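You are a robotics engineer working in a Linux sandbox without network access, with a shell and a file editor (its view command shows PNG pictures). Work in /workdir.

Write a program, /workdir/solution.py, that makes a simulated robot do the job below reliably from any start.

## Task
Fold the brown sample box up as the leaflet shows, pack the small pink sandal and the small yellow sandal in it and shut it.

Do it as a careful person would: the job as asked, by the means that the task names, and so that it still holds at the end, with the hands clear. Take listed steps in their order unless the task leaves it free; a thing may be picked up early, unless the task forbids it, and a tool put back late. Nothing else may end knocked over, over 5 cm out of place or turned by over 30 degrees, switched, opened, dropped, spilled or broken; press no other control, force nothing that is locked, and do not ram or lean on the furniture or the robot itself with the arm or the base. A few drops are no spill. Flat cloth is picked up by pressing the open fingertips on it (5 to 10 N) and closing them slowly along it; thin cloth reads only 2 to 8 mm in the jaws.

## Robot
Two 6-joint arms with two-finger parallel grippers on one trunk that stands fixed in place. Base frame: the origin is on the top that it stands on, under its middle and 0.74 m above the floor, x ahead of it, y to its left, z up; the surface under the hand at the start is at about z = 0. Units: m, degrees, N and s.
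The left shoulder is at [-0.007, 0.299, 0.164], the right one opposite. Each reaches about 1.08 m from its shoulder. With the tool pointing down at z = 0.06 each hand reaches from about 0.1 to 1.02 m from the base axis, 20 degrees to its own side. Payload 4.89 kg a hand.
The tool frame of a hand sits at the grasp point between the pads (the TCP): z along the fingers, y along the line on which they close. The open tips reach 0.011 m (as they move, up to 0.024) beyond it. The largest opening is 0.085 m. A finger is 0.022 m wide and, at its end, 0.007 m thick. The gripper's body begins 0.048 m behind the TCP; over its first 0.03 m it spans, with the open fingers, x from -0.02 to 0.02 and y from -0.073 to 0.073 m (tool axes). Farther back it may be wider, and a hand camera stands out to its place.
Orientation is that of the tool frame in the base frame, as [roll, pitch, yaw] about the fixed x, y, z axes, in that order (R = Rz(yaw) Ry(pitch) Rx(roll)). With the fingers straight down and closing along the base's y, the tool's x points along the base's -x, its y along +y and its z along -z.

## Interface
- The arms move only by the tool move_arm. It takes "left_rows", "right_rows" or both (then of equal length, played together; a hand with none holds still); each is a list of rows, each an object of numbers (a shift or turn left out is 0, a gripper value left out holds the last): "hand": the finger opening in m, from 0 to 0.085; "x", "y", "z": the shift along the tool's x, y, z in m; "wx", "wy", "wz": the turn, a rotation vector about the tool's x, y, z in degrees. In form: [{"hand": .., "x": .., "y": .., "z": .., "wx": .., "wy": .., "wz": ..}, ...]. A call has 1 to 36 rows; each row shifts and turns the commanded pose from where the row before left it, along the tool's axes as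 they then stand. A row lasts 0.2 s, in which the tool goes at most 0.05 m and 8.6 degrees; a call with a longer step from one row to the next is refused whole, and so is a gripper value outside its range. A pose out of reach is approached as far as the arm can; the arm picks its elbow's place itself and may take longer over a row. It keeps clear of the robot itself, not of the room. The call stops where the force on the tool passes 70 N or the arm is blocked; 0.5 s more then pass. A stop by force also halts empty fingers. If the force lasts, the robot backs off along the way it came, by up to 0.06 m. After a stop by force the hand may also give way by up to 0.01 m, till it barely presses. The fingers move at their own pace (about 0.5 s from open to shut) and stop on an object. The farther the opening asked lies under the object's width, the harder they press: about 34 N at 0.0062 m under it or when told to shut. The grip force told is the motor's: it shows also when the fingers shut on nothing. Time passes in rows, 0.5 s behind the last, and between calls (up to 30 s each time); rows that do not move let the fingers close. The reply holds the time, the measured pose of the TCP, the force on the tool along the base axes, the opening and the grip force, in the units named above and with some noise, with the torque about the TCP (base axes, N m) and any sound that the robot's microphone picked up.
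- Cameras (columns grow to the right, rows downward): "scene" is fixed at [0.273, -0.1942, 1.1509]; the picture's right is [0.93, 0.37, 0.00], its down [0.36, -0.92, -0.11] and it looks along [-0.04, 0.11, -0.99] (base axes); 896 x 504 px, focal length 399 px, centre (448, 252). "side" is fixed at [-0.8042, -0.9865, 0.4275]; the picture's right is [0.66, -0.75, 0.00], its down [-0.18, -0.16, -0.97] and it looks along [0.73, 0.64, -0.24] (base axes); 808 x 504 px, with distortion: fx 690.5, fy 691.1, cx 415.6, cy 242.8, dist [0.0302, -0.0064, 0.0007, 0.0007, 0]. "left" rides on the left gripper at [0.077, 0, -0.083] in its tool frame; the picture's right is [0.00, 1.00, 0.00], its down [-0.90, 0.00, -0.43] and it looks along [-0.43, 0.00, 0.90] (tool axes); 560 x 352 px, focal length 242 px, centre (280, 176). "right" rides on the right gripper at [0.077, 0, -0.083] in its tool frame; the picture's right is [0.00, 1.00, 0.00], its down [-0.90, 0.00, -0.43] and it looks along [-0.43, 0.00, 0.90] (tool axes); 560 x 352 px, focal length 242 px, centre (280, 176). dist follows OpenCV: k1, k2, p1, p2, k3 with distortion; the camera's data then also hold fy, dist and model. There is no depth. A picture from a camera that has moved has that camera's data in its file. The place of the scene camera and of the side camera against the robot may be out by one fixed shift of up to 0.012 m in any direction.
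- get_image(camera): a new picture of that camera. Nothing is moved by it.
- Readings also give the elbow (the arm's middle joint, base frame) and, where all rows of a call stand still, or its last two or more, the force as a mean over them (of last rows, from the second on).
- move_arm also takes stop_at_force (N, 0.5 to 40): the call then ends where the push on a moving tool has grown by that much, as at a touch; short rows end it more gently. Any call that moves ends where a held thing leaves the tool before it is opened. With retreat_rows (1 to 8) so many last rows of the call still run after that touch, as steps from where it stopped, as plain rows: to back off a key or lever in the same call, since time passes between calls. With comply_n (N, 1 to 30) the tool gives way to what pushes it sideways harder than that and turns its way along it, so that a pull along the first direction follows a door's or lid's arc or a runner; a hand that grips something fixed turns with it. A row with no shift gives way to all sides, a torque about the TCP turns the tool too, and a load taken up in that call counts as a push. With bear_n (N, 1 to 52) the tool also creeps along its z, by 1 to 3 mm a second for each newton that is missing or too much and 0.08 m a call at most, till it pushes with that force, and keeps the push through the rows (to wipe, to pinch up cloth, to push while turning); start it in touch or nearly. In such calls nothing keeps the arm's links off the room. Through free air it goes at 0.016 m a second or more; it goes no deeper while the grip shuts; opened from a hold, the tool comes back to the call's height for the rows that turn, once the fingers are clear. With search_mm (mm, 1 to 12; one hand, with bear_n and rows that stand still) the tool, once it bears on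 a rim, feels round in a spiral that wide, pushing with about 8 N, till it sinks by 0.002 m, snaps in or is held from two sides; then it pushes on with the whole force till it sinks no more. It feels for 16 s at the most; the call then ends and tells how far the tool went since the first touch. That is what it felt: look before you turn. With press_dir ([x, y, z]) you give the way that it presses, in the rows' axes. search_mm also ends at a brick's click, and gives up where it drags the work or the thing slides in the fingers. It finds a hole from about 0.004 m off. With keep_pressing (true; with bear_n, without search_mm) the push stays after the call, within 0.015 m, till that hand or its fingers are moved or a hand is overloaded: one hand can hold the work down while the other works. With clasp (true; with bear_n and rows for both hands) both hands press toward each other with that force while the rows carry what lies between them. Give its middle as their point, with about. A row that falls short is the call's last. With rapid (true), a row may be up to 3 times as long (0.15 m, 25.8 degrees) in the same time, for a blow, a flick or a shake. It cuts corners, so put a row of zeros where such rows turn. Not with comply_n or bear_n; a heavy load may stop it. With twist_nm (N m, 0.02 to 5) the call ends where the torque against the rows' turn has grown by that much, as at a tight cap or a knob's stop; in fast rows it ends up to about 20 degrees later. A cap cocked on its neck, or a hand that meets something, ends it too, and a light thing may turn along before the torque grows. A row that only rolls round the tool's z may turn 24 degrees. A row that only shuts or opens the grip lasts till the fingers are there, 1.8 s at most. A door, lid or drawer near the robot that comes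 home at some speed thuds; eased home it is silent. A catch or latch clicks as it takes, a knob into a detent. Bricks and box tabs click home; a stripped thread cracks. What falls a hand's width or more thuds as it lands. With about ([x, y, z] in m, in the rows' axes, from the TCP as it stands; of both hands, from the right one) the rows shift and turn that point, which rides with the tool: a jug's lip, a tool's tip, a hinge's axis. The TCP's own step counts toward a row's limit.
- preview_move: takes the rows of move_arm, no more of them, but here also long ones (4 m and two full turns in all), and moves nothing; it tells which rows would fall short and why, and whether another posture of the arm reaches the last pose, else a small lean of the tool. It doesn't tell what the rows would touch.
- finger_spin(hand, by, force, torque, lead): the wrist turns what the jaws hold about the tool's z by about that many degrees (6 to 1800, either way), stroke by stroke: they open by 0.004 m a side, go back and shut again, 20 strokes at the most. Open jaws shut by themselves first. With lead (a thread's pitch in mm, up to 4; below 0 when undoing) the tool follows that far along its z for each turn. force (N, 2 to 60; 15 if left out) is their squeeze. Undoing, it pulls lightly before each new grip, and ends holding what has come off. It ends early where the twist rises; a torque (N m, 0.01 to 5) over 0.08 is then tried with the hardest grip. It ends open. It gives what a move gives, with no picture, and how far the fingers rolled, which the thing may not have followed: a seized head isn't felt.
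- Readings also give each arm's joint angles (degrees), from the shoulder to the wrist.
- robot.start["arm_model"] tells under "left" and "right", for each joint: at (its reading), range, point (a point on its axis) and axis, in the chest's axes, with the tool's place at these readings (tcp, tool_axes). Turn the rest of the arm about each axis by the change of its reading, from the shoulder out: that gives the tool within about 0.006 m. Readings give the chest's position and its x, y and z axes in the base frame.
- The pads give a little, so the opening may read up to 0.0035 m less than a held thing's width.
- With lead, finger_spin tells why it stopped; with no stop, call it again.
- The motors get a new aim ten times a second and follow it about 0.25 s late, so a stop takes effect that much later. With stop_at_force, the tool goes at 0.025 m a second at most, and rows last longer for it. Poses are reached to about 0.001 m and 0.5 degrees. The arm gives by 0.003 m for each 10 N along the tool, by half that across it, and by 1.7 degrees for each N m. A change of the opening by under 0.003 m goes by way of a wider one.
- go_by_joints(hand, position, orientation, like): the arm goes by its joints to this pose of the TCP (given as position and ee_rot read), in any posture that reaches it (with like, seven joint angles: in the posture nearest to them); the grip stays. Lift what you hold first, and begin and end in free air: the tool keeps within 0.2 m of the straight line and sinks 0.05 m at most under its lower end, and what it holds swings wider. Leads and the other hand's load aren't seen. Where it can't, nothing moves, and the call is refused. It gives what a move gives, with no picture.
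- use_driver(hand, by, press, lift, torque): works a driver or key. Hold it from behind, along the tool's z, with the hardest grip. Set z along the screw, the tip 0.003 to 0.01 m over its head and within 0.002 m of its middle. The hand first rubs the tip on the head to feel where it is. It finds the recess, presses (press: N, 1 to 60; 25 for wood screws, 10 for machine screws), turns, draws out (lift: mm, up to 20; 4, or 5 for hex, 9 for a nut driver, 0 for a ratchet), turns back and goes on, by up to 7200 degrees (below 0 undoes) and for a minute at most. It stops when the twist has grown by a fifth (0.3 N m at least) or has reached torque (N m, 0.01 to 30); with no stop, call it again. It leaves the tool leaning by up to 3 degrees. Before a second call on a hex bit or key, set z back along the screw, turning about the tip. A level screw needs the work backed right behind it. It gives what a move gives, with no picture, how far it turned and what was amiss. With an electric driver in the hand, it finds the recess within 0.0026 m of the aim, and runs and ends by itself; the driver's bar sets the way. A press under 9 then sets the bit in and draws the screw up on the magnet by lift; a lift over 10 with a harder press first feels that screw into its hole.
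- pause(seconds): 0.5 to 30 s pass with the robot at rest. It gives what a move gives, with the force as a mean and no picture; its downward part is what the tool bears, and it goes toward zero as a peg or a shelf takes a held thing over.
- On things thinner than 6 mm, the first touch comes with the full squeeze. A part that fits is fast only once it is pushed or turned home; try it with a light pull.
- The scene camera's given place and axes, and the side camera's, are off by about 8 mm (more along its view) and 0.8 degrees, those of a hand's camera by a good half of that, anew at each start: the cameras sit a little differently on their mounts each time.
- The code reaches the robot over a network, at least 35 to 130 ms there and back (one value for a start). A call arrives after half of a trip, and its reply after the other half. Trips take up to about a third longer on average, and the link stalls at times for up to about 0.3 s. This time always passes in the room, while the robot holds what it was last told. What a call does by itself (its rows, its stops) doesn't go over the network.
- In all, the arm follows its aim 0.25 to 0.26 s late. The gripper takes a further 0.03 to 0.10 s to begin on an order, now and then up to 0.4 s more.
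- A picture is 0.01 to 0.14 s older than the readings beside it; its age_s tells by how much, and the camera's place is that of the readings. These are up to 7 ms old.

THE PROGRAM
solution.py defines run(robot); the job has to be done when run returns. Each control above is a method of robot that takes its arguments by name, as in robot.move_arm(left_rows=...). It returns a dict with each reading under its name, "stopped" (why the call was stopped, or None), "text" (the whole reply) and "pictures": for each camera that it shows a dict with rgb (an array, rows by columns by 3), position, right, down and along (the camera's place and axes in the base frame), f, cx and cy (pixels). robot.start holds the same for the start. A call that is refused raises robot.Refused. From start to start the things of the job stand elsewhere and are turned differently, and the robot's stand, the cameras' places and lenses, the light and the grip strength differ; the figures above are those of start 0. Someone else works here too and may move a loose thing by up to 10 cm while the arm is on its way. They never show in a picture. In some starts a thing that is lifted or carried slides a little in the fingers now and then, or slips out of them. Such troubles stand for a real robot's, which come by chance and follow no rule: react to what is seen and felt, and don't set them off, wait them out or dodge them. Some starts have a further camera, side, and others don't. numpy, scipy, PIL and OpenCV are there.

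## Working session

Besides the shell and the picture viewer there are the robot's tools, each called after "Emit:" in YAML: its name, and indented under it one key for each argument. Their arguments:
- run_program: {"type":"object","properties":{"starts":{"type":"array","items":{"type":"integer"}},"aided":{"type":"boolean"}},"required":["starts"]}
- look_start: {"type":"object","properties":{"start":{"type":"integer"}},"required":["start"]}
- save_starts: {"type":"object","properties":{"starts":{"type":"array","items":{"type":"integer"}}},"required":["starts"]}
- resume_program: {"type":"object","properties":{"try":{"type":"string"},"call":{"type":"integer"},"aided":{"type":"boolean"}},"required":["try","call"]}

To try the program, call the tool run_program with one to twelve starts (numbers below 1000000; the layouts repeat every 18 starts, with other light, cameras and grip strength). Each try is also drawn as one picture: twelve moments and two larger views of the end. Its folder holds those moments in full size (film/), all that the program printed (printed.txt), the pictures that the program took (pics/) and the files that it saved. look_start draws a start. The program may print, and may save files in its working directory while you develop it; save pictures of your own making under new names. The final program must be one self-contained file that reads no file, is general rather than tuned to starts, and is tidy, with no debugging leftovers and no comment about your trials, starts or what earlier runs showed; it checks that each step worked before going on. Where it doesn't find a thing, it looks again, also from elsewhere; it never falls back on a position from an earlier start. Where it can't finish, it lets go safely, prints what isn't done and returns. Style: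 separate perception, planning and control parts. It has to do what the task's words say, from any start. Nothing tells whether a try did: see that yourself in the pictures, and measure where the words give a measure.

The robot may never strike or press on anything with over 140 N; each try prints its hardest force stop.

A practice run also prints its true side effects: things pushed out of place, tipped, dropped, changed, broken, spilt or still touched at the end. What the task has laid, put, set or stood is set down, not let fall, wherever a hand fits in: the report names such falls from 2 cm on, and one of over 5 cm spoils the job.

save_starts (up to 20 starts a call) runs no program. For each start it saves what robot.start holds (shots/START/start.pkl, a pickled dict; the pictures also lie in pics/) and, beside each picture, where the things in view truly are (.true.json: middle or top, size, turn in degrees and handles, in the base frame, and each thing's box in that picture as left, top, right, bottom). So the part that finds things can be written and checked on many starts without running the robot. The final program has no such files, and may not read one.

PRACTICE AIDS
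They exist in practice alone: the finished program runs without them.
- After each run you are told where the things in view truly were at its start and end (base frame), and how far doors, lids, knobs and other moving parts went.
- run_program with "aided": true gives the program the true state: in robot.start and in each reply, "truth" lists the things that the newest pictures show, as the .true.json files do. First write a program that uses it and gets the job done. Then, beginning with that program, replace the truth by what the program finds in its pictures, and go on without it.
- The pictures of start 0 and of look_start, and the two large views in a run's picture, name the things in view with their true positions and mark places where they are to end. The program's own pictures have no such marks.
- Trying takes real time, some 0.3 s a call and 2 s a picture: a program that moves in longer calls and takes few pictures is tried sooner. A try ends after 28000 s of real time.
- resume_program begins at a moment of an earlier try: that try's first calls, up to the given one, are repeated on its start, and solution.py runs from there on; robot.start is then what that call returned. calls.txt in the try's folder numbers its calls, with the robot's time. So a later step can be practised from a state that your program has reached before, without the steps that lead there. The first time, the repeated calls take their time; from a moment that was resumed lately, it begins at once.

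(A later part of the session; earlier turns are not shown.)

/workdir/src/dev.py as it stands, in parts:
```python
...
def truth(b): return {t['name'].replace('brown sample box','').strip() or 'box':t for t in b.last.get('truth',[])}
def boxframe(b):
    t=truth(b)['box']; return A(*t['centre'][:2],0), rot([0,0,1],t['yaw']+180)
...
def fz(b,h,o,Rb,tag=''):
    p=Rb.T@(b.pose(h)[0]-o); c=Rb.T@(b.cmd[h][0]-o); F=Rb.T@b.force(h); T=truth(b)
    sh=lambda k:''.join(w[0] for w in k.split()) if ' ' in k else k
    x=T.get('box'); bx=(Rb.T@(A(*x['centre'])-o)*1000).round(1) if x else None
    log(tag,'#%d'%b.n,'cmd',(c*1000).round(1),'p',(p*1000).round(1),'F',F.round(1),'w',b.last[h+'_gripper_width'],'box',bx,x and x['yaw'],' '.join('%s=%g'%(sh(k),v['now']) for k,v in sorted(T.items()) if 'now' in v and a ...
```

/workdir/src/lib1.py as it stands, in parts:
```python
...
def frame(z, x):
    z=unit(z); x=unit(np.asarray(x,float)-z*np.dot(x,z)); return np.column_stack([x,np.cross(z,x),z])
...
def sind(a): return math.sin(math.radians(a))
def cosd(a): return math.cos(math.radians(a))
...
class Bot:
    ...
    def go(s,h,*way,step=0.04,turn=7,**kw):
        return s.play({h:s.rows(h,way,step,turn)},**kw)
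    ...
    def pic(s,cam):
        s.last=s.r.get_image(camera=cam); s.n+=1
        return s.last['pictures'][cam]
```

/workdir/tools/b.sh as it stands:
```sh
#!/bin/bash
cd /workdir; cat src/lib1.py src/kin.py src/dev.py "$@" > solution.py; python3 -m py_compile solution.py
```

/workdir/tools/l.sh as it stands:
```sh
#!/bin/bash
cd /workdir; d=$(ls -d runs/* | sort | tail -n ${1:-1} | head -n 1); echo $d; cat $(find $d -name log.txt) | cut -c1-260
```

Emit:
resume_program:
  try: "013_start2"
  call: 19
  aided: true

```text
start 2: the program ran to its end; ended at 97 s after 36 calls; force stops 0; side effects: sample box left side is still touched; picture: runs/014_start2/film.png
truly, at the start (base frame, m): brown sample box middle [0.231, -0.219, 0.002], turned -142.0 degrees; small pink sandal middle [0.132, 0.197, 0.015], turned 99.0 degrees; brown sample box inside top [0.232, -0.221, 0.003], turned -142.0 degrees; small yellow sandal middle [0.154, 0.043, 0.015], turned -4.0 degrees; grey t-shirt middle [0.43, -0.019, 0.047]; box leaflet middle [0.614, -0.329, 0.133], turned -86.0 degrees; brown sample box lid flap middle [0.434, -0.482, 0.002], turned to 0.0 degrees (shut 90.0, open 0.0); folded teal t-shirt middle [0.467, -0.724, 0.029], turned -89.0 degrees; brown sample box left side middle [0.334, -0.139, 0.002], turned to 0.0 degrees (shut 90.0, open 0.0); folded teal t-shirt middle [0.484, -0.719, 0.009], turned -91.0 degrees; jewel stud middle [0.438, 0.234, 0.022], turned 0.0 degrees; brown sample box left front ear middle [0.265, -0.05, 0.002], turned to -0.0 degrees (shut 90.0, open 0.0); brown sample box left back ear middle [0.403, -0.228, 0.002], turned to 0.0 degrees (shut 90.0, open 0.0); brown sample box left lid wing middle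 [0.466, -0.328, 0.002], turned to 0.0 degrees (shut 90.0, open 0.0); bent shank middle [0.257, 0.212, 0.035], turned 0.0 degrees; brown sample box lid middle [0.37, -0.398, 0.002], turned to 0.0 degrees (shut 90.0, open 0.0)
truly, at the end (base frame, m): brown sample box middle [0.227, -0.219, 0.002], turned -142.0 degrees; small pink sandal middle [0.132, 0.197, 0.015], turned 99.0 degrees; brown sample box inside top [0.228, -0.22, 0.003], turned -142.0 degrees; small yellow sandal middle [0.154, 0.043, 0.015], turned -4.0 degrees; brown sample box left side middle [0.307, -0.156, 0.031], turned to 89.9 degrees (shut 90.0, open 0.0); brown sample box left back ear middle [0.377, -0.244, 0.031], turned to -0.9 degrees (shut 90.0, open 0.0); brown sample box back wall middle [0.299, -0.31, 0.002], turned to 0.0 degrees (shut 90.0, open 0.0); brown sample box left front ear middle [0.238, -0.067, 0.031], turned to -1.0 degrees (shut 90.0, open 0.0); brown sample box left lid wing middle [0.463, -0.326, 0.002], turned to 0.1 degrees (shut 90.0, open 0.0); brown sample box lid middle [0.367, -0.397, 0.002], turned to -0.0 degrees (shut 90.0, open 0.0); grey t-shirt middle [0.429, -0.02, 0.046]; brown sample box front wall middle [0.156, -0.127, 0.002], turned to 0.1 degrees (shut 90.0, open 0.0); brown sample box wall top middle [0.136, -0.102, 0.002], turned to 0.1 degrees (shut 90.0, open 0.0); brown sample box right back ear middle [0.194, -0.388, 0.002], turned to 0.3 degrees (shut 90.0, open 0.0); brown sample box right side middle [0.125, -0.299, 0.002], turned to 0.6 degrees (shut 90.0, open 0.0); brown sample box inner wall middle [0.116, -0.077, 0.002], turned to 0.0 degrees (shut 90.0, open 0.0)
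truly, parts that move: brown sample box lid flap turns from 90 (shut) to 0 (open) degrees: 0 at the start, 0 to 0 on the way, 0 at the end; brown sample box left side turns from 90 (shut) to 0 (open) degrees: 0 at the start, 0 to 138.9 on the way, 89.9 at the end; brown sample box left front ear turns from 90 (shut) to 0 (open) degrees: -0 at the start, -6.1 to 0.1 on the way, -1 at the end; brown sample box left back ear turns from 90 (shut) to 0 (open) degrees: 0 at the start, -6.1 to 0.3 on the way, -0.9 at the end; brown sample box left lid wing turns from 90 (shut) to 0 (open) degrees: 0 at the start, 0 to 0.1 on the way, 0.1 at the end; brown sample box lid turns from 90 (shut) to 0 (open) degrees: 0 at the start, -0.1 to 0.1 on the way, -0 at the end; brown sample box front wall turns from 90 (shut) to 0 (open) degrees: -0 at the start, -0 to 0.1 on the way, 0.1 at the end; brown sample box back wall turns from 90 (shut) to 0 (open) degrees: -0 at the start, -0.1 to 0.3 on the way, 0 at the end
```

```bash
cd /workdir; tools/l.sh
```

```text
runs/014_start2
at #5 cmd [143.  -55.   28.6] p [144.5 -56.4  31.4] F [2.9 1.4 4.8] w 0.0408 box [0. 0. 2.] -142.0 lbe=0.3 ls=25.8
grip #7 cmd [138.8 -55.   35.6] p [139.3 -55.6  36.4] F [-0.3 -0.5  0.8] w 0.0027 box [0. 0. 2.] -142.0 lbe=0.3 ls=41.1 rbe=0.3 rs=0.5
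92 #9 cmd [ 99.7 -55.   52.2] p [100.6 -55.9  53.3] F [-1.7  0.9  2.1] w 0.0027 box [0. 0. 2.] -142.0 lbe=0.3 ls=91.2 rbe=0.3 rs=0.5
 l #9 p [ 0.3407 -0.2011  0.0533] err [ 1.2 -0.2  1.1] [-0.2  0.2 -0.1] F [-1.9, -0.4, 2.1] M [-0.16, 0.08, 0.0] w 0.0027 23.5
back #10 cmd [117.  -55.   49.8] p [117.6 -55.7  50.7] F [0.2 0.9 2.1] w 0.0027 box [0. 0. 2.] -142.0 lbe=0.3 ls=71.7 rbe=0.3 rs=0.5
 l #10 p [ 0.354  -0.1905  0.0507] err [ 0.9 -0.2  0.9] [-0.1 -0.1 -0.3] F [-0.4, 0.8, 2.1] M [0.05, 0.16, -0.08] w 0.0027 23.8
back #11 cmd [128.9 -55.   44.1] p [129.4 -55.7  45.3] F [-1.4  0.5  0.8] w 0.0027 box [0. 0. 2.] -142.0 lbe=0.3 ls=56.7 rbe=0.3 rs=0.5
 l #11 p [ 0.3633 -0.1832  0.0453] err [ 0.9 -0.2  1.2] [-0.1  0.1  0.1] F [-1.4, -0.5, 0.8] M [-0.07, -0.02, -0.06] w 0.0027 24.1
back #12 cmd [138.8 -55.   35.6] p [139.5 -56.1  36.2] F [-1.4  0.   0.1] w 0.0027 box [0. 0. 2.] -142.0 lbe=0.3 ls=42 rbe=0.3 rs=0.5
 l #12 p [ 0.3715 -0.1773  0.0362] err [ 1.2 -0.4  0.6] [-0.1 -0.1 -0.1] F [-1.1, -0.8, 0.1] M [-0.11, -0.03, 0.02] w 0.0027 23.8
free #13 cmd [137.7 -55.   34.6] p [138.5 -56.1  35.3] F [ 0.2 -0.5  0.2] w 0.04 box [0. 0. 2.] -142.0 lbe=0.3 ls=42.1 rbe=0.3 rs=0.5
115 #16 cmd [ 80.3 -55.   47.5] p [ 81.6 -55.6  48.8] F [0.2 0.9 0.1] w 0.0027 box [ 0.8 -0.6  2. ] -142.0 lbe=0.3 ls=114.1 rbe=0.3 rs=0.6
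 l #16 p [ 0.3255 -0.2126  0.0488] err [1.4 0.3 1.3] [-0.2  0.1  0.1] F [-0.4, 0.8, 0.1] M [-0.15, 0.03, -0.01] w 0.0027 24.1
back #17 cmd [ 97.1 -55.   52. ] p [ 97.  -55.8  53. ] F [-0.4 -0.5 -0.1] w 0.0027 box [0. 0. 2.] -142.0 lbe=0.3 ls=94.6 rbe=0.3 rs=0.6
 l #17 p [ 0.3378 -0.2033  0.053 ] err [ 0.4 -0.8  1. ] [ 0.  -0.  -0.3] F [0.0, -0.6, -0.1] M [-0.1, 0.05, -0.01] w 0.0027 23.6
back #18 cmd [110.2 -55.   51.5] p [110.9 -56.1  52.1] F [0.1 0.7 0.1] w 0.0027 box [0.6 0.8 2. ] -142.0 bw=0.3 lbe=0.3 ls=79.9 rbe=0.3 rs=0.6
 l #18 p [ 0.3489 -0.1949  0.0521] err [ 1.2 -0.4  0.6] [ 0.2  0.  -0.2] F [-0.3, 0.6, 0.1] M [-0.11, 0.05, 0.01] w 0.0027 24.3
back #19 cmd [122.7 -55.   47.5] p [124.  -55.5  48.3] F [-0.   0.8  0.5] w 0.0027 box [0.6 0.8 2. ] -142.0 lbe=0.3 ls=64.6 rbe=0.3 rs=0.6
 l #19 p [ 0.3589 -0.1864  0.0483] err [1.3 0.4 0.8] [-0.2  0.1 -0.1] F [-0.5, 0.6, 0.5] M [-0.01, -0.02, 0.0] w 0.0027 23.5
free #20 cmd [122.1 -55.   46.1] p [123.1 -55.7  46.7] F [-0.7 -0.2  0.5] w 0.0399 box [0.6 0.8 2. ] -142.0 lbe=0.3 ls=60.1 rbe=0.3 rs=0.6
  WARN #22 {'arms': (0.019, 'w3-base', 13, 14)}
  WARN #23 {'arms': (0.019, 'w3-base', 0, 3)}
140 #23 cmd [ 63.  -55.   34.3] p [ 63.9 -56.3  35.7] F [0.  0.5 1.5] w 0.0033 box [ 0.8 -0.6  2. ] -142.0 lbe=-5.3 lfe=-5.2 ls=138.5 rbe=0.3 rs=0.6
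 l #23 p [ 0.312  -0.224   0.0357] err [ 1.5 -0.5  1.4] [-0.3  0.2 -0.1] F [-0.3, 0.4, 1.5] M [-0.07, 0.32, 0.15] w 0.0033 23.8
back #24 cmd [ 76.4 -55.   45.5] p [ 76.6 -55.9  46.6] F [-0.   0.3  0.3] w 0.003 box [0.6 0.8 3. ] -142.0 lbe=-0.9 lfe=-1 ls=119.2 rbe=0.3 rs=0.6
 l #24 p [ 0.3218 -0.2159  0.0466] err [ 0.7 -0.6  1.1] [ 0.   0.1 -0.3] F [-0.2, 0.2, 0.3] M [-0.14, 0.04, -0.04] w 0.003 24.0
back #25 cmd [ 88.5 -55.   50.5] p [ 89.1 -56.   52. ] F [ 1.5 -0.4  0.6] w 0.003 box [0. 0. 3.] -142.0 lbe=-0.9 lfe=-1 ls=104.2 rbe=0.3 rs=0.6
 l #25 p [ 0.3317 -0.2083  0.052 ] err [ 1.1 -0.4  1.5] [-0.1  0.3 -0.2] F [1.4, 0.6, 0.6] M [-0.08, -0.01, 0.0] w 0.003 23.8
back #26 cmd [101.5 -55.   52.2] p [101.6 -55.6  52.7] F [ 0.2 -0.2  0.1] w 0.003 box [0.6 0.8 2. ] -142.0 lbe=-0.9 lfe=-1 ls=89.6 rbe=0.3 rs=0.6
 l #26 p [ 0.3413 -0.2002  0.0527] err [ 0.5 -0.3  0.5] [-0.2  0.1 -0.3] F [0.3, 0.0, 0.1] M [-0.1, 0.0, 0.0] w 0.003 23.8
free #27 cmd [101.5 -55.   50.7] p [101.8 -55.5  51.9] F [-0.1  0.4 -0.3] w 0.04 box [-0.2  1.4  2. ] -142.0 lbe=-0.9 lfe=-1 ls=73.4 rbe=0.3 rs=0.6
  WARN #29 {'arms': (-0.014, 'w3-base', 13, 14)}
  NOTE #29 ['left hand out of reach, approached as far as the arm can: row 13 (row 13: the arm would meet the other arm; short by 0.004 m and 4.0 degrees)']
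  WARN #30 {'arms': (-0.014, 'w3-base', 0, 3)}
150 #30 cmd [ 58.  -55.   27.1] p [ 63.6 -56.2  34.9] F [-0.2 -0.5  1.3] w 0.003 box [ 0.8 -0.6  2. ] -142.0 lbe=-6.1 lfe=-6 ls=138.9 rbe=0.3 rs=0.6
 l #30 p [ 0.3117 -0.2241  0.0349] err [5.1 2.5 7.8] [-6.4  8.2 -0. ] F [0.2, -0.5, 1.3] M [-0.16, 0.17, 0.11] w 0.003 23.5
  WARN #31 {'arms': (0.007, 'w3-base', 0, 3)}
back #31 cmd [ 69.2 -55.   40.5] p [ 76.3 -56.2  46. ] F [-0.1  0.2  0.3] w 0.003 box [0. 0. 2.] -142.0 lbe=-0.9 lfe=-1 ls=119.8 rbe=0.3 rs=0.6
 l #31 p [ 0.3217 -0.2163  0.046 ] err [6.3 3.4 5.5] [-6.3  7.9 -0.2] F [-0.2, 0.1, 0.3] M [-0.09, 0.05, 0.06] w 0.003 24.3
back #32 cmd [ 80.3 -55.   47.5] p [ 88.8 -56.2  51. ] F [-0.3  0.4 -0.1] w 0.003 box [1.4 0.2 2. ] -142.0 lbe=-0.9 lfe=-1 ls=105 rbe=0.3 rs=0.6
 l #32 p [ 0.3316 -0.2086  0.051 ] err [7.5 4.3 3.5] [-6.2  7.8 -0.3] F [-0.5, 0.1, -0.1] M [-0.06, 0.02, -0.01] w 0.003 23.4
back #33 cmd [ 92.8 -55.   51.5] p [102.  -56.2  53.1] F [-0.3  0.5 -0.2] w 0.003 box [0. 0. 2.] -142.0 lbe=-0.9 lfe=-1 ls=89.8 rbe=0.3 rs=0.6
 l #33 p [ 0.342  -0.2005  0.0531] err [8.  4.7 1.6] [-6.1  8.   0. ] F [-0.6, 0.2, -0.2] M [-0.09, 0.02, -0.04] w 0.003 24.1
free #34 cmd [ 93. -55.  50.] p [102.  -56.1  51.3] F [ 0.1 -0.3  0. ] w 0.0403 box [0. 0. 2.] -142.0 lbe=-0.9 lfe=-1 ls=78.3 rbe=0.3 rs=0.6
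```

```bash
cd /workdir; cat > src/e1.py <<'E'
def run(robot):
    b=Bot(robot); b.pic('side'); o,Rb=boxframe(b); u,v,Z=Rb.T
    P=lambda a,c,z:o+a*u+c*v+z*Z
    h='left'; vv=0.0; H=[(None,None)]*3
    R=b.cmd[h][1]; R=frame(-Z,R[:,0])
    b.go(h,(b.cmd[h][0]+Z*0.06,R)); fz(b,h,o,Rb,'up')
    def at(a,r): return P(0.1015+r*cosd(a),vv,0.003+r*sind(a)+0.0242),R,0.0
    for rep in range(3):
        a0=truth(b)['left side']['now']
        p=at(a0,0.058)[0]
        b.go(h,(p+Z*0.03,R,0.0),(p+Z*0.004,R)); b.go(h,(p-Z*0.006,R),*H); fz(b,h,o,Rb,'press')
        for a1 in (90,120,150,170,180):
            if a1<=a0: continue
            b.go(h,*[(at(a,0.058)[0]-Z*(0.006 if a<110 else 0.002),R) for a in np.linspace(a0,a1,6)[1:]],*H); fz(b,h,o,Rb,a1); a0=a1
        if rep==2: b.last=robot.pause(seconds=30); fz(b,h,o,Rb,'held')
        b.go(h,(at(170,0.045)[0]+Z*0.005,R),*[at(a,0.062) for a in (150,130,110)],(P(0.1,vv,0.12),R),*H); fz(b,h,o,Rb,'free')
    b.last=robot.pause(seconds=30); fz(b,h,o,Rb,'later')
    b.pic('side')
E
tools/b.sh src/e1.py; tail -n 4 runs/014_start2/calls.txt
```

```text
52 94.0 s move_arm
53 95.3 s move_arm
54 96.7 s move_arm
55 96.7 s get_image
```

Emit:
resume_program:
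  try: "014_start2"
  call: 53
  aided: true

```text
start 2: the program ran to its end; ended at 202 s after 29 calls; force stops 1, the hardest at 75 N; side effects: none; picture: runs/015_start2/film.png
truly, at the start (base frame, m): brown sample box middle [0.231, -0.219, 0.002], turned -142.0 degrees; small pink sandal middle [0.132, 0.197, 0.015], turned 99.0 degrees; brown sample box inside top [0.232, -0.221, 0.003], turned -142.0 degrees; small yellow sandal middle [0.154, 0.043, 0.015], turned -4.0 degrees; grey t-shirt middle [0.43, -0.019, 0.047]; box leaflet middle [0.614, -0.329, 0.133], turned -86.0 degrees; brown sample box lid flap middle [0.434, -0.482, 0.002], turned to 0.0 degrees (shut 90.0, open 0.0); folded teal t-shirt middle [0.467, -0.724, 0.029], turned -89.0 degrees; brown sample box left side middle [0.334, -0.139, 0.002], turned to 0.0 degrees (shut 90.0, open 0.0); folded teal t-shirt middle [0.484, -0.719, 0.009], turned -91.0 degrees; jewel stud middle [0.438, 0.234, 0.022], turned 0.0 degrees; brown sample box left front ear middle [0.265, -0.05, 0.002], turned to -0.0 degrees (shut 90.0, open 0.0); brown sample box left back ear middle [0.403, -0.228, 0.002], turned to 0.0 degrees (shut 90.0, open 0.0); brown sample box left lid wing middle [0.466, -0.328, 0.002], turned to 0.0 degrees (shut 90.0, open 0.0); bent shank middle [0.257, 0.212, 0.035], turned 0.0 degrees; brown sample box lid middle [0.37, -0.398, 0.002], turned to 0.0 degrees (shut 90.0, open 0.0)
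truly, at the end (base frame, m): brown sample box middle [0.18, -0.268, 0.002], turned -135.0 degrees; small pink sandal middle [0.132, 0.197, 0.015], turned 99.0 degrees; brown sample box inside top [0.181, -0.269, 0.003], turned -135.0 degrees; small yellow sandal middle [0.154, 0.043, 0.015], turned -4.0 degrees; brown sample box left side middle [0.252, -0.196, 0.031], turned to 89.6 degrees (shut 90.0, open 0.0); brown sample box left back ear middle [0.34, -0.26, 0.03], turned to -34.6 degrees (shut 90.0, open 0.0); brown sample box left front ear middle [0.188, -0.108, 0.03], turned to -34.3 degrees (shut 90.0, open 0.0); grey t-shirt middle [0.43, -0.019, 0.047]; brown sample box back wall middle [0.262, -0.35, 0.002], turned to 0.1 degrees (shut 90.0, open 0.0); brown sample box front wall middle [0.098, -0.186, 0.002], turned to 0.0 degrees (shut 90.0, open 0.0); brown sample box left lid wing middle [0.427, -0.346, 0.002], turned to 0.1 degrees (shut 90.0, open 0.0); brown sample box wall top middle [0.075, -0.163, 0.002], turned to 0.1 degrees (shut 90.0, open 0.0); brown sample box inner wall middle [0.053, -0.14, 0.002], turned to 0.0 degrees (shut 90.0, open 0.0); brown sample box lid middle [0.34, -0.428, 0.002], turned to -0.1 degrees (shut 90.0, open 0.0); brown sample box right side middle [0.088, -0.36, 0.002], turned to 0.5 degrees (shut 90.0, open 0.0); brown sample box right back ear middle [0.167, -0.44, 0.002], turned to 0.3 degrees (shut 90.0, open 0.0)
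truly, parts that move: brown sample box lid flap turns from 90 (shut) to 0 (open) degrees: 0 at the start, 0 to 0 on the way, 0 at the end; brown sample box left side turns from 90 (shut) to 0 (open) degrees: 0 at the start, 0 to 160 on the way, 89.6 at the end; brown sample box left front ear turns from 90 (shut) to 0 (open) degrees: -0 at the start, -69.6 to 0.1 on the way, -34.3 at the end; brown sample box left back ear turns from 90 (shut) to 0 (open) degrees: 0 at the start, -69.9 to 0.3 on the way, -34.6 at the end; brown sample box left lid wing turns from 90 (shut) to 0 (open) degrees: 0 at the start, 0 to 0.1 on the way, 0.1 at the end; brown sample box lid turns from 90 (shut) to 0 (open) degrees: 0 at the start, -0.1 to 0.2 on the way, -0.1 at the end; brown sample box front wall turns from 90 (shut) to 0 (open) degrees: 0.1 at the start, 0 to 0.2 on the way, 0 at the end; brown sample box wall top turns from 90 (shut) to 0 (open) degrees: -0 at the start, -0 to 0.1 on the way, 0.1 at the end
```

```bash
cd /workdir; tools/l.sh | sed 's/ r[a-z]*=[-0-9.]*//g'
```

```text
runs/015_start2
up #2 cmd [101.3 -55.  112. ] p [101.3 -55.9 112.4] F [-0.  -0.2  0.5] w 0.0399 box [0. 0. 2.] -142.0 lbe=-0.9 lfe=-0.9 ls=78.3
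press #4 cmd [113.3   0.   78. ] p [113.5   0.2  81.1] F [2.2 1.5 9. ] w 0.0 box [0. 0. 2.] -142.0 lbe=-0.9 lfe=-0.9 ls=76.4
90 #5 cmd [101.5   0.   79.2] p [101.4  -0.3  82.6] F [0.6 3.4 9.4] w 0.0 box [0. 0. 2.] -142.0 lbe=-0.9 lfe=-0.9 ls=88.6
120 #6 cmd [72.5 -0.  75.4] p [72.2  0.  76.3] F [-0.1 -0.1  3.8] w 0.0 box [0. 0. 2.] -142.0 lbe=-0.9 lfe=-0.9 ls=118.3
150 #7 cmd [51.3 -0.  54.2] p [51.5 -1.4 59.8] F [ 3.2  1.  11.8] w 0.0 box [-10.4  -2.    2. ] -141.0 lbe=-10.1 lfe=-10 ls=142.1
  SHORT left 0.016
170 #8 cmd [45.7 -1.4 51.2] p [45.7 -1.4 51.2] F [ 8.4  8.4 36.4] w 0.0 box [-10.4  -2.    1. ] -141.0 lbe=-32.9 lfe=-32.8 ls=152.3
  NOTE #9 ['stops so far: 1, the hardest at 75 N', 'stopped in row 5 (left hand): the force on the tool passed its limit at 75 N (the readings are from after the stop); the commanded pose is now the measured one']
180 #9 cmd [41.5 -2.5 44.9] p [41.5 -2.5 44.9] F [-0.2  0.2 10.1] w 0.0 box [-13.1  -3.7   2. ] -141.0 lbe=-69.9 lfe=-69.5 ls=159.9
  NOTE #10 ['stops so far: 1, the hardest at 75 N']
free #10 cmd [100.  -0. 120.] p [100.6   0.7 114.8] F [ 0.   1.1 -0.2] w 0.0 box [-28.1  -3.4   2. ] -140.0 lbe=-34.8 lfe=-34.6 ls=89.6
  NOTE #11 ['stops so far: 1, the hardest at 75 N']
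  NOTE #12 ['stops so far: 1, the hardest at 75 N']
press #12 cmd [101.9  -0.   79.2] p [102.3   0.2  73.7] F [ 1.  -0.5  0.5] w 0.0 box [-28.1  -3.4   2. ] -140.0 lbe=-34.8 lfe=-34.6 ls=89.6
  NOTE #13 ['stops so far: 1, the hardest at 75 N']
90 #13 cmd [101.5   0.   79.2] p [101.5  -0.   74.7] F [0.4 0.8 0.2] w 0.0 box [-28.1  -3.4   2. ] -140.0 lbe=-34.8 lfe=-34.6 ls=89.6
  NOTE #14 ['stops so far: 1, the hardest at 75 N']
120 #14 cmd [72.5 -0.  75.4] p [72.9  0.8 70.8] F [-0.2 -0.7 -0.1] w 0.0 box [-37.9  -4.7   2. ] -139.0 lbe=-34.8 lfe=-34.6 ls=95.6
  NOTE #15 ['stops so far: 1, the hardest at 75 N']
150 #15 cmd [51.3 -0.  54.2] p [51.7  1.4 50.3] F [0.7 0.4 0.5] w 0.0 box [-59.7  -6.6   2. ] -136.0 lbe=-34.8 lfe=-34.4 ls=97.4
  NOTE #16 ['stops so far: 1, the hardest at 75 N']
170 #16 cmd [44.4  0.  35.3] p [43.2  0.  35.6] F [-3.1 -1.2 11.5] w 0.0 box [-66.   -8.1   2. ] -135.0 lbe=-34.8 lfe=-34.4 ls=109.5
  NOTE #17 ['stops so far: 1, the hardest at 75 N']
180 #17 cmd [43.5  0.  25.2] p [44.   0.8 24. ] F [1.7 3.2 9.4] w 0.0 box [-68.8  -8.4   2. ] -135.0 lbe=-34.7 lfe=-34.4 ls=117.4
  NOTE #18 ['stops so far: 1, the hardest at 75 N']
free #18 cmd [100.  -0. 120.] p [ 99.4   0.2 116.2] F [-0.7 -0.2  0.5] w 0.0 box [-68.8  -8.4   2. ] -135.0 lbe=-34.7 lfe=-34.4 ls=89.6
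  NOTE #19 ['stops so far: 1, the hardest at 75 N']
  NOTE #20 ['stops so far: 1, the hardest at 75 N']
press #20 cmd [101.9  -0.   79.2] p [102.    0.5  74.8] F [-0.7 -0.1 -0.1] w 0.0 box [-68.8  -8.4   2. ] -135.0 lbe=-34.7 lfe=-34.4 ls=89.6
  NOTE #21 ['stops so far: 1, the hardest at 75 N']
90 #21 cmd [101.5   0.   79.2] p [101.1   0.2  74.9] F [0.6 0.8 0.6] w 0.0 box [-68.8  -8.4   2. ] -135.0 lbe=-34.7 lfe=-34.4 ls=89.6
  NOTE #22 ['stops so far: 1, the hardest at 75 N']
120 #22 cmd [72.5 -0.  75.4] p [71.7  0.5 71.2] F [1.3 0.5 0.1] w 0.0 box [-68.8  -8.4   2. ] -135.0 lbe=-34.7 lfe=-34.4 ls=89.6
  NOTE #23 ['stops so far: 1, the hardest at 75 N']
150 #23 cmd [51.3 -0.  54.2] p [51.2  0.4 49.8] F [0.2 1.4 0.4] w 0.0 box [-68.8  -8.4   2. ] -135.0 lbe=-34.7 lfe=-34.4 ls=89.6
  NOTE #24 ['stops so far: 1, the hardest at 75 N']
170 #24 cmd [44.4  0.  35.3] p [43.  -0.3 36.3] F [-2.8 -1.8 10.3] w 0.0 box [-68.8  -8.4   2. ] -135.0 lbe=-34.7 lfe=-34.4 ls=107.1
  NOTE #25 ['stops so far: 1, the hardest at 75 N']
180 #25 cmd [43.5  0.  25.2] p [40.4 -1.2 35.1] F [-5.7  5.9 30.2] w 0.0 box [-68.8  -8.4   2. ] -135.0 lbe=-34.7 lfe=-34.4 ls=110.2
held #25 cmd [43.5  0.  25.2] p [40.9 -1.7 34.2] F [-4.2  2.6 28. ] w 0.0 box [-68.   -9.1   2. ] -135.0 lbe=-34.6 lfe=-34.3 ls=111.6
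  NOTE #26 ['stops so far: 1, the hardest at 75 N']
free #26 cmd [100.  -0. 120.] p [ 99.9   0.5 116.2] F [-0.2 -0.9 -0.1] w 0.0 box [-68.   -9.1   2. ] -135.0 lbe=-34.6 lfe=-34.3 ls=89.6
later #26 cmd [100.  -0. 120.] p [ 99.9   0.5 116.2] F [ 0.9 -0.  -0.7] w 0.0 box [-68.   -9.1   2. ] -135.0 lbe=-34.6 lfe=-34.3 ls=89.6
```

```bash
cd /workdir; ls; ls runs; cat src/lib1.py; cat src/kin.py; cat src/dev.py; cat tools/b.sh tools/l.sh
```

```text
__pycache__
pics
runs
shots
solution.py
src
start0
tools
v
002_start0
003_start0
004_start0
005_start2
006_start2
007_start2
008_start2
009_start2
010_start2
011_start2
012_start2
013_start2
014_start2
015_start2
import math, json, pickle, re
import numpy as np, cv2
from scipy.spatial.transform import Rotation as Rot
np.set_printoptions(suppress=True,linewidth=200)
_LOG=open('log.txt','w')
def log(*a): print(*a,file=_LOG,flush=True)
def A(*v): return np.array(v, float)
def unit(v): v=np.asarray(v,float); return v/np.linalg.norm(v)
def rpy(e): return Rot.from_euler('xyz', e, degrees=True).as_matrix()
def rot(axis, deg): return Rot.from_rotvec(unit(axis)*math.radians(deg)).as_matrix()
def frame(z, x):
    z=unit(z); x=unit(np.asarray(x,float)-z*np.dot(x,z)); return np.column_stack([x,np.cross(z,x),z])
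def frame_zy(z, y):
    z=unit(z); y=unit(np.asarray(y,float)-z*np.dot(y,z)); return np.column_stack([np.cross(y,z),y,z])
def sind(a): return math.sin(math.radians(a))
def cosd(a): return math.cos(math.radians(a))
OTHER={'left':'right','right':'left'}
class Bot:
    def __init__(s, robot):
        s.r=robot; s.last=robot.start; s.cmd={}; s.n=0; s.w={}
        for h in ('left','right'): s.cmd[h]=s.pose(h); s.w[h]=min(0.085,max(0,s.last[h+'_gripper_width']))
    def pose(s,h): return A(*s.last[h+'_position']), rpy(s.last[h+'_ee_rot'])
    def force(s,h): return A(*s.last[h+'_contact_force'])
    def rows(s,h,way,step=0.04,turn=7):
        p,R=s.cmd[h]; out=[]; w0=s.w[h]
        for w in way:
            q,Q=w[0],w[1]; g=w[2] if len(w)>2 and w[2] is not None else w0
            q=p if q is None else np.asarray(q,float); Q=R if Q is None else Q
            rv=Rot.from_matrix(R.T@Q).as_rotvec()
            n=max(1,math.ceil(np.linalg.norm(q-p)/step-1e-9),math.ceil(math.degrees(np.linalg.norm(rv))/turn-1e-9))
            for i in range(n):
                out.append((p+(q-p)*(i+1)/n, R@Rot.from_rotvec(rv*(i+1)/n).as_matrix(), g))
            p,R,w0=q,Q,g
        return out
    def check(s,seq):
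        n=max(len(v) for v in seq.values()); worst={}
        for i in range(n):
            B={h:body(h,*(seq[h][min(i,len(seq[h])-1)] if h in seq else (*s.cmd[h],s.w[h]))) for h in OTHER}
            if None in B.values(): worst['reach']=(-1,i); continue
            c={'arms':(gap(B['left']['caps'],B['right']['caps']),0.03)}
            for h in seq: c.update({h+'self':(B[h]['self'],0.045),h+'lim':((B[h]['lim'],str(B[h]['q'].round())),3),h+'pole':(B[h]['pole'],0.005)})
            for k,((g,w),m) in c.items():
                if g<m and g<worst.get(k,(9,))[0]: worst[k]=(round(g,3),w,i,n)
        if worst: log('  WARN #%d'%(s.n+1),worst)
    def play(s,seq,**kw):
        n=max(len(v) for v in seq.values()); s.check(seq)
        for k in range(0,n,36):
            args={}
            for h,v in seq.items():
                p,R=s.cmd[h]; rows=[]
                for i in range(k,min(n,k+36)):
                    q,Q,g=v[min(i,len(v)-1)]
                    d=R.T@(q-p); w=np.degrees(Rot.from_matrix(R.T@Q).as_rotvec())
                    row=dict(x=d[0],y=d[1],z=d[2],wx=w[0],wy=w[1],wz=w[2])
                    if g is not None and abs(g-s.w[h])>1e-6: row['hand']=g; s.w[h]=g
                    rows.append({a:float(b) for a,b in row.items()}); p,R=q,Q
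                args[h+'_rows']=rows; s.cmd[h]=(p,R)
            s.last=s.r.move_arm(**args,**kw); s.n+=1
            nt=s.notes()
            if nt: log('  NOTE #%d'%s.n,nt)
            for h in seq:
                e=np.linalg.norm(s.pose(h)[0]-s.cmd[h][0])
                if s.last['stopped'] or 'bear_n' in kw or 'comply_n' in kw or e>0.015:
                    if e>0.015 and not s.last['stopped']: log('  SHORT',h,round(e,3))
                    s.cmd[h]=s.pose(h)
            if s.last['stopped']: break
        return s.last
    def notes(s):
        return [l[:200] for l in s.last['text'].split('\n') if not re.match(r'(time|left_|right_|chest|left joints|right joints)',l)]
    def go(s,h,*way,step=0.04,turn=7,**kw):
        return s.play({h:s.rows(h,way,step,turn)},**kw)
    def still(s,h,n=3,**kw):
        return s.play({h:[(*s.cmd[h],s.w[h])]*n},**kw)
    def say(s,h,tag=''):
        p,R=s.pose(h); c,C=s.cmd[h]
        log(tag,h[0],'#%d'%s.n,'p',p.round(4),'err',((p-c)*1000).round(1),np.degrees(Rot.from_matrix(R@C.T).as_rotvec()).round(1),'F',s.last[h+'_contact_force'],'M',s.last[h+'_moment'],'w',s.last[h+'_gripper_width'],s.last[h+'_gripper_force'])
    def pic(s,cam):
        s.last=s.r.get_image(camera=cam); s.n+=1
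        return s.last['pictures'][cam]
SIDE={'right':1.0,'left':-1.0}
LIM=np.array([[-170,170],[-95,112],[2,164],[-66,273],[-170,170],[-175,175]],float)
def tip_reach(w): return 0.011+math.sqrt(0.0575**2-(w/2-0.0057)**2)-0.044
def ik(h,p,R,flip=1):
    m=A(1,SIDE[h],1); z=R[:,2]*m; x=R[:,0]*m; B=A(0.06,-0.42,0.164); Z=A(0,0,1)
    W=p*m-0.242*z; w=W-B; rho=math.hypot(w[0],w[1])
    if rho<0.135: return None
    phi=math.atan2(w[1],w[0])-math.asin(0.134/rho)
    e=A(math.cos(phi),math.sin(phi),0); n=A(-e[1],e[0],0)
    d=np.cross(z,n)
    if np.linalg.norm(d)<0.05: return None
    d=unit(d)*flip
    w2=W-0.1*d; r=(w2-B)@e; hh=(w2-B)[2]; D=math.hypot(r,hh)
    c=(D*D-0.425**2-0.392**2)/(2*0.425*0.392)
    if abs(c)>1: return None
    q3=math.acos(c); q2=math.atan2(r,hh)-math.atan2(0.392*math.sin(q3),0.425+0.392*math.cos(q3))
    q4=q2+q3-math.atan2(-d[2],d@e)
    q5=flip*math.acos(np.clip(z@n,-1,1)); q6=math.atan2(np.cross(-d,x)@z,-d@x)
    q=np.degrees([phi,q2,q3,q4,q5,q6]); q[3]=(q[3]+66)%360-66
    ua=math.sin(q2)*e+math.cos(q2)*Z; fa=math.sin(q2+q3)*e+math.cos(q2+q3)*Z
    S=B+0.138*n; E=B+0.007*n+0.425*ua; w1=E+0.392*fa
    caps=[('base',B-0.1*Z,B+0.02*Z,0.06),('sh',S-0.1*n,S+0.02*n,0.06),('ua',S,S+0.4*ua,0.05),('el',E+0.02*n,E+0.14*n,0.055),
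          ('fa',E+0.01*fa,E+0.39*fa,0.038),('w1',w1-0.02*n,w1+0.12*n,0.04),('w2',w2-0.01*d,w2+0.11*d,0.04),('w3',W-0.02*z,W+0.06*z,0.04)]
    return q,[(k,a*m,b*m,r) for k,a,b,r in caps]
def hand_caps(p,R,w):
    T=lambda *v:p+R@A(*v); t=tip_reach(w)
    out=[('palm',T(0,0,-0.15),T(0,0,-0.10),0.042),('cam',T(0.08,-0.008,-0.09),T(0.08,0.008,-0.09),0.024)]
    for s in (1,-1):
        out+=[('pad',T(-0.006,s*(w/2+0.004),t-0.005),T(-0.006,s*(w/2+0.008),t-0.04),0.006),('pad',T(0.006,s*(w/2+0.004),t-0.005),T(0.006,s*(w/2+0.008),t-0.04),0.006),
              ('fol',T(0,s*(w/2+0.012),t-0.045),T(0,s*(w/2+0.02),t-0.052),0.014),('cpl',T(0,s*(w/2+0.022),t-0.052),T(0,s*(0.052+w*0.12),-0.065-w*0.25),0.011),
              ('spr',T(0,s*(w/2+0.008),t-0.05),T(0,s*0.013,-0.077),0.018)]
    return out
def seg_dist(a0,a1,b0,b1):
    u=a1-a0; v=b1-b0; w=a0-b0
    a=(u*u).sum(-1)+1e-12; b=(u*v).sum(-1); c=(v*v).sum(-1)+1e-12; d=(u*w).sum(-1); e=(v*w).sum(-1)
    den=a*c-b*b
    s=np.clip(np.where(den>1e-14,(b*e-c*d)/np.maximum(den,1e-14),0),0,1)
    t=np.clip((b*s+e)/c,0,1); s=np.clip((b*t-d)/a,0,1)
    return np.linalg.norm(w+s[...,None]*u-t[...,None]*v,axis=-1)
def gap(C,D):
    f=lambda C,i:np.array([c[i] for c in C])
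    g=seg_dist(f(C,1)[:,None],f(C,2)[:,None],f(D,1)[None],f(D,2)[None])-f(C,3)[:,None]-f(D,3)[None]
    i,j=np.unravel_index(g.argmin(),g.shape); return float(g[i,j]),C[i][0]+'-'+D[j][0]
POLE=[('pole',A(0,0,0.0),A(0,0,0.04),0.05),('pole',A(0.03,0,0.085),A(-0.1,0,0.085),0.035),('pole',A(-0.01,0,0.09),A(-0.16,0,1.0),0.02)]
def body(h,p,R,w=0.0,flip=1):
    s=ik(h,p,R,flip)
    if s is None: return None
    q,caps=s; hc=hand_caps(p,R,w)
    return dict(q=q,caps=caps+hc,lim=float(np.min(np.minimum(q-LIM[:,0],LIM[:,1]-q))),self=min(gap(caps[5:]+hc,caps[:3]),gap(hc,caps[4:5])),pole=gap(caps[1:]+hc,POLE))
def down(yaw): return frame([0,0,-1],[cosd(yaw),sind(yaw),0])
def truth(b): return {t['name'].replace('brown sample box','').strip() or 'box':t for t in b.last.get('truth',[])}
def boxframe(b):
    t=truth(b)['box']; return A(*t['centre'][:2],0), rot([0,0,1],t['yaw']+180)
def angs(b,tag=''):
    T=truth(b); x=T.get('box',{})
    sh=lambda k:''.join(w[0] for w in k.split()) if ' ' in k else k
    log(tag,'#%d'%b.n,'box',x.get('centre'),x.get('yaw'),x.get('tilt'),' '.join('%s=%g'%(sh(k),v['now']) for k,v in sorted(T.items()) if 'now' in v and abs(v['now'])>0.25))
def swing(b,h,az,r=0.36,z=0.35):
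    B=A(0.06,-0.42*SIDE[h],0); p,R=b.cmd[h]; d=p-B; a0=math.degrees(math.atan2(d[1],d[0]))
    n=max(1,int(abs(az-a0)/6)+1)
    return [(B+A(r*cosd(a),r*sind(a),z),down(a+180)) for a in np.linspace(a0,az,n+1)]
def go_on(b,h,way,**kw):
    for k in range(4):
        b.go(h,*way,**kw)
        if not b.last['stopped'] or 'held thing' not in b.last['stopped']: return
        p=b.pose(h)[0]; i=int(np.argmin([np.linalg.norm(w[0]-p) for w in way])); way=way[i:]
def leaned(az,tilt,yaw): return rot([-sind(az),cosd(az),0],tilt)@down(yaw)
def score(h,p,R,w,others):
    B=body(h,p,R,w)
    if B is None: return -1
    s=min(B['self'][0]-0.045,B['pole'][0],(B['lim']-3)*0.005)
    for o in others: s=min(s,gap(B['caps'],o['caps'])[0]-0.025)
    return s
def best_hold(h,tip,others,maxtilt=30):
    best=(-9,)
    for tilt in np.arange(0,maxtilt+1,10):
        for az in range(0,360,30) if tilt else [0]:
            for yaw in range(0,360,45):
                R=leaned(az,tilt,yaw); s=min(0.03,score(h,tip-0.024*R[:,2],R,0,others))-tilt*1e-4
                if s>best[0]: best=(s,az,tilt,yaw)
    return best
def fz(b,h,o,Rb,tag=''):
    p=Rb.T@(b.pose(h)[0]-o); c=Rb.T@(b.cmd[h][0]-o); F=Rb.T@b.force(h); T=truth(b)
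    sh=lambda k:''.join(w[0] for w in k.split()) if ' ' in k else k
    x=T.get('box'); bx=(Rb.T@(A(*x['centre'])-o)*1000).round(1) if x else None
    log(tag,'#%d'%b.n,'cmd',(c*1000).round(1),'p',(p*1000).round(1),'F',F.round(1),'w',b.last[h+'_gripper_width'],'box',bx,x and x['yaw'],' '.join('%s=%g'%(sh(k),v['now']) for k,v in sorted(T.items()) if 'now' in v and abs(v['now'])>0.25))
#!/bin/bash
cd /workdir; cat src/lib1.py src/kin.py src/dev.py "$@" > solution.py; python3 -m py_compile solution.py
#!/bin/bash
cd /workdir; d=$(ls -d runs/* | sort | tail -n ${1:-1} | head -n 1); echo $d; cat $(find $d -name log.txt) | cut -c1-260
```

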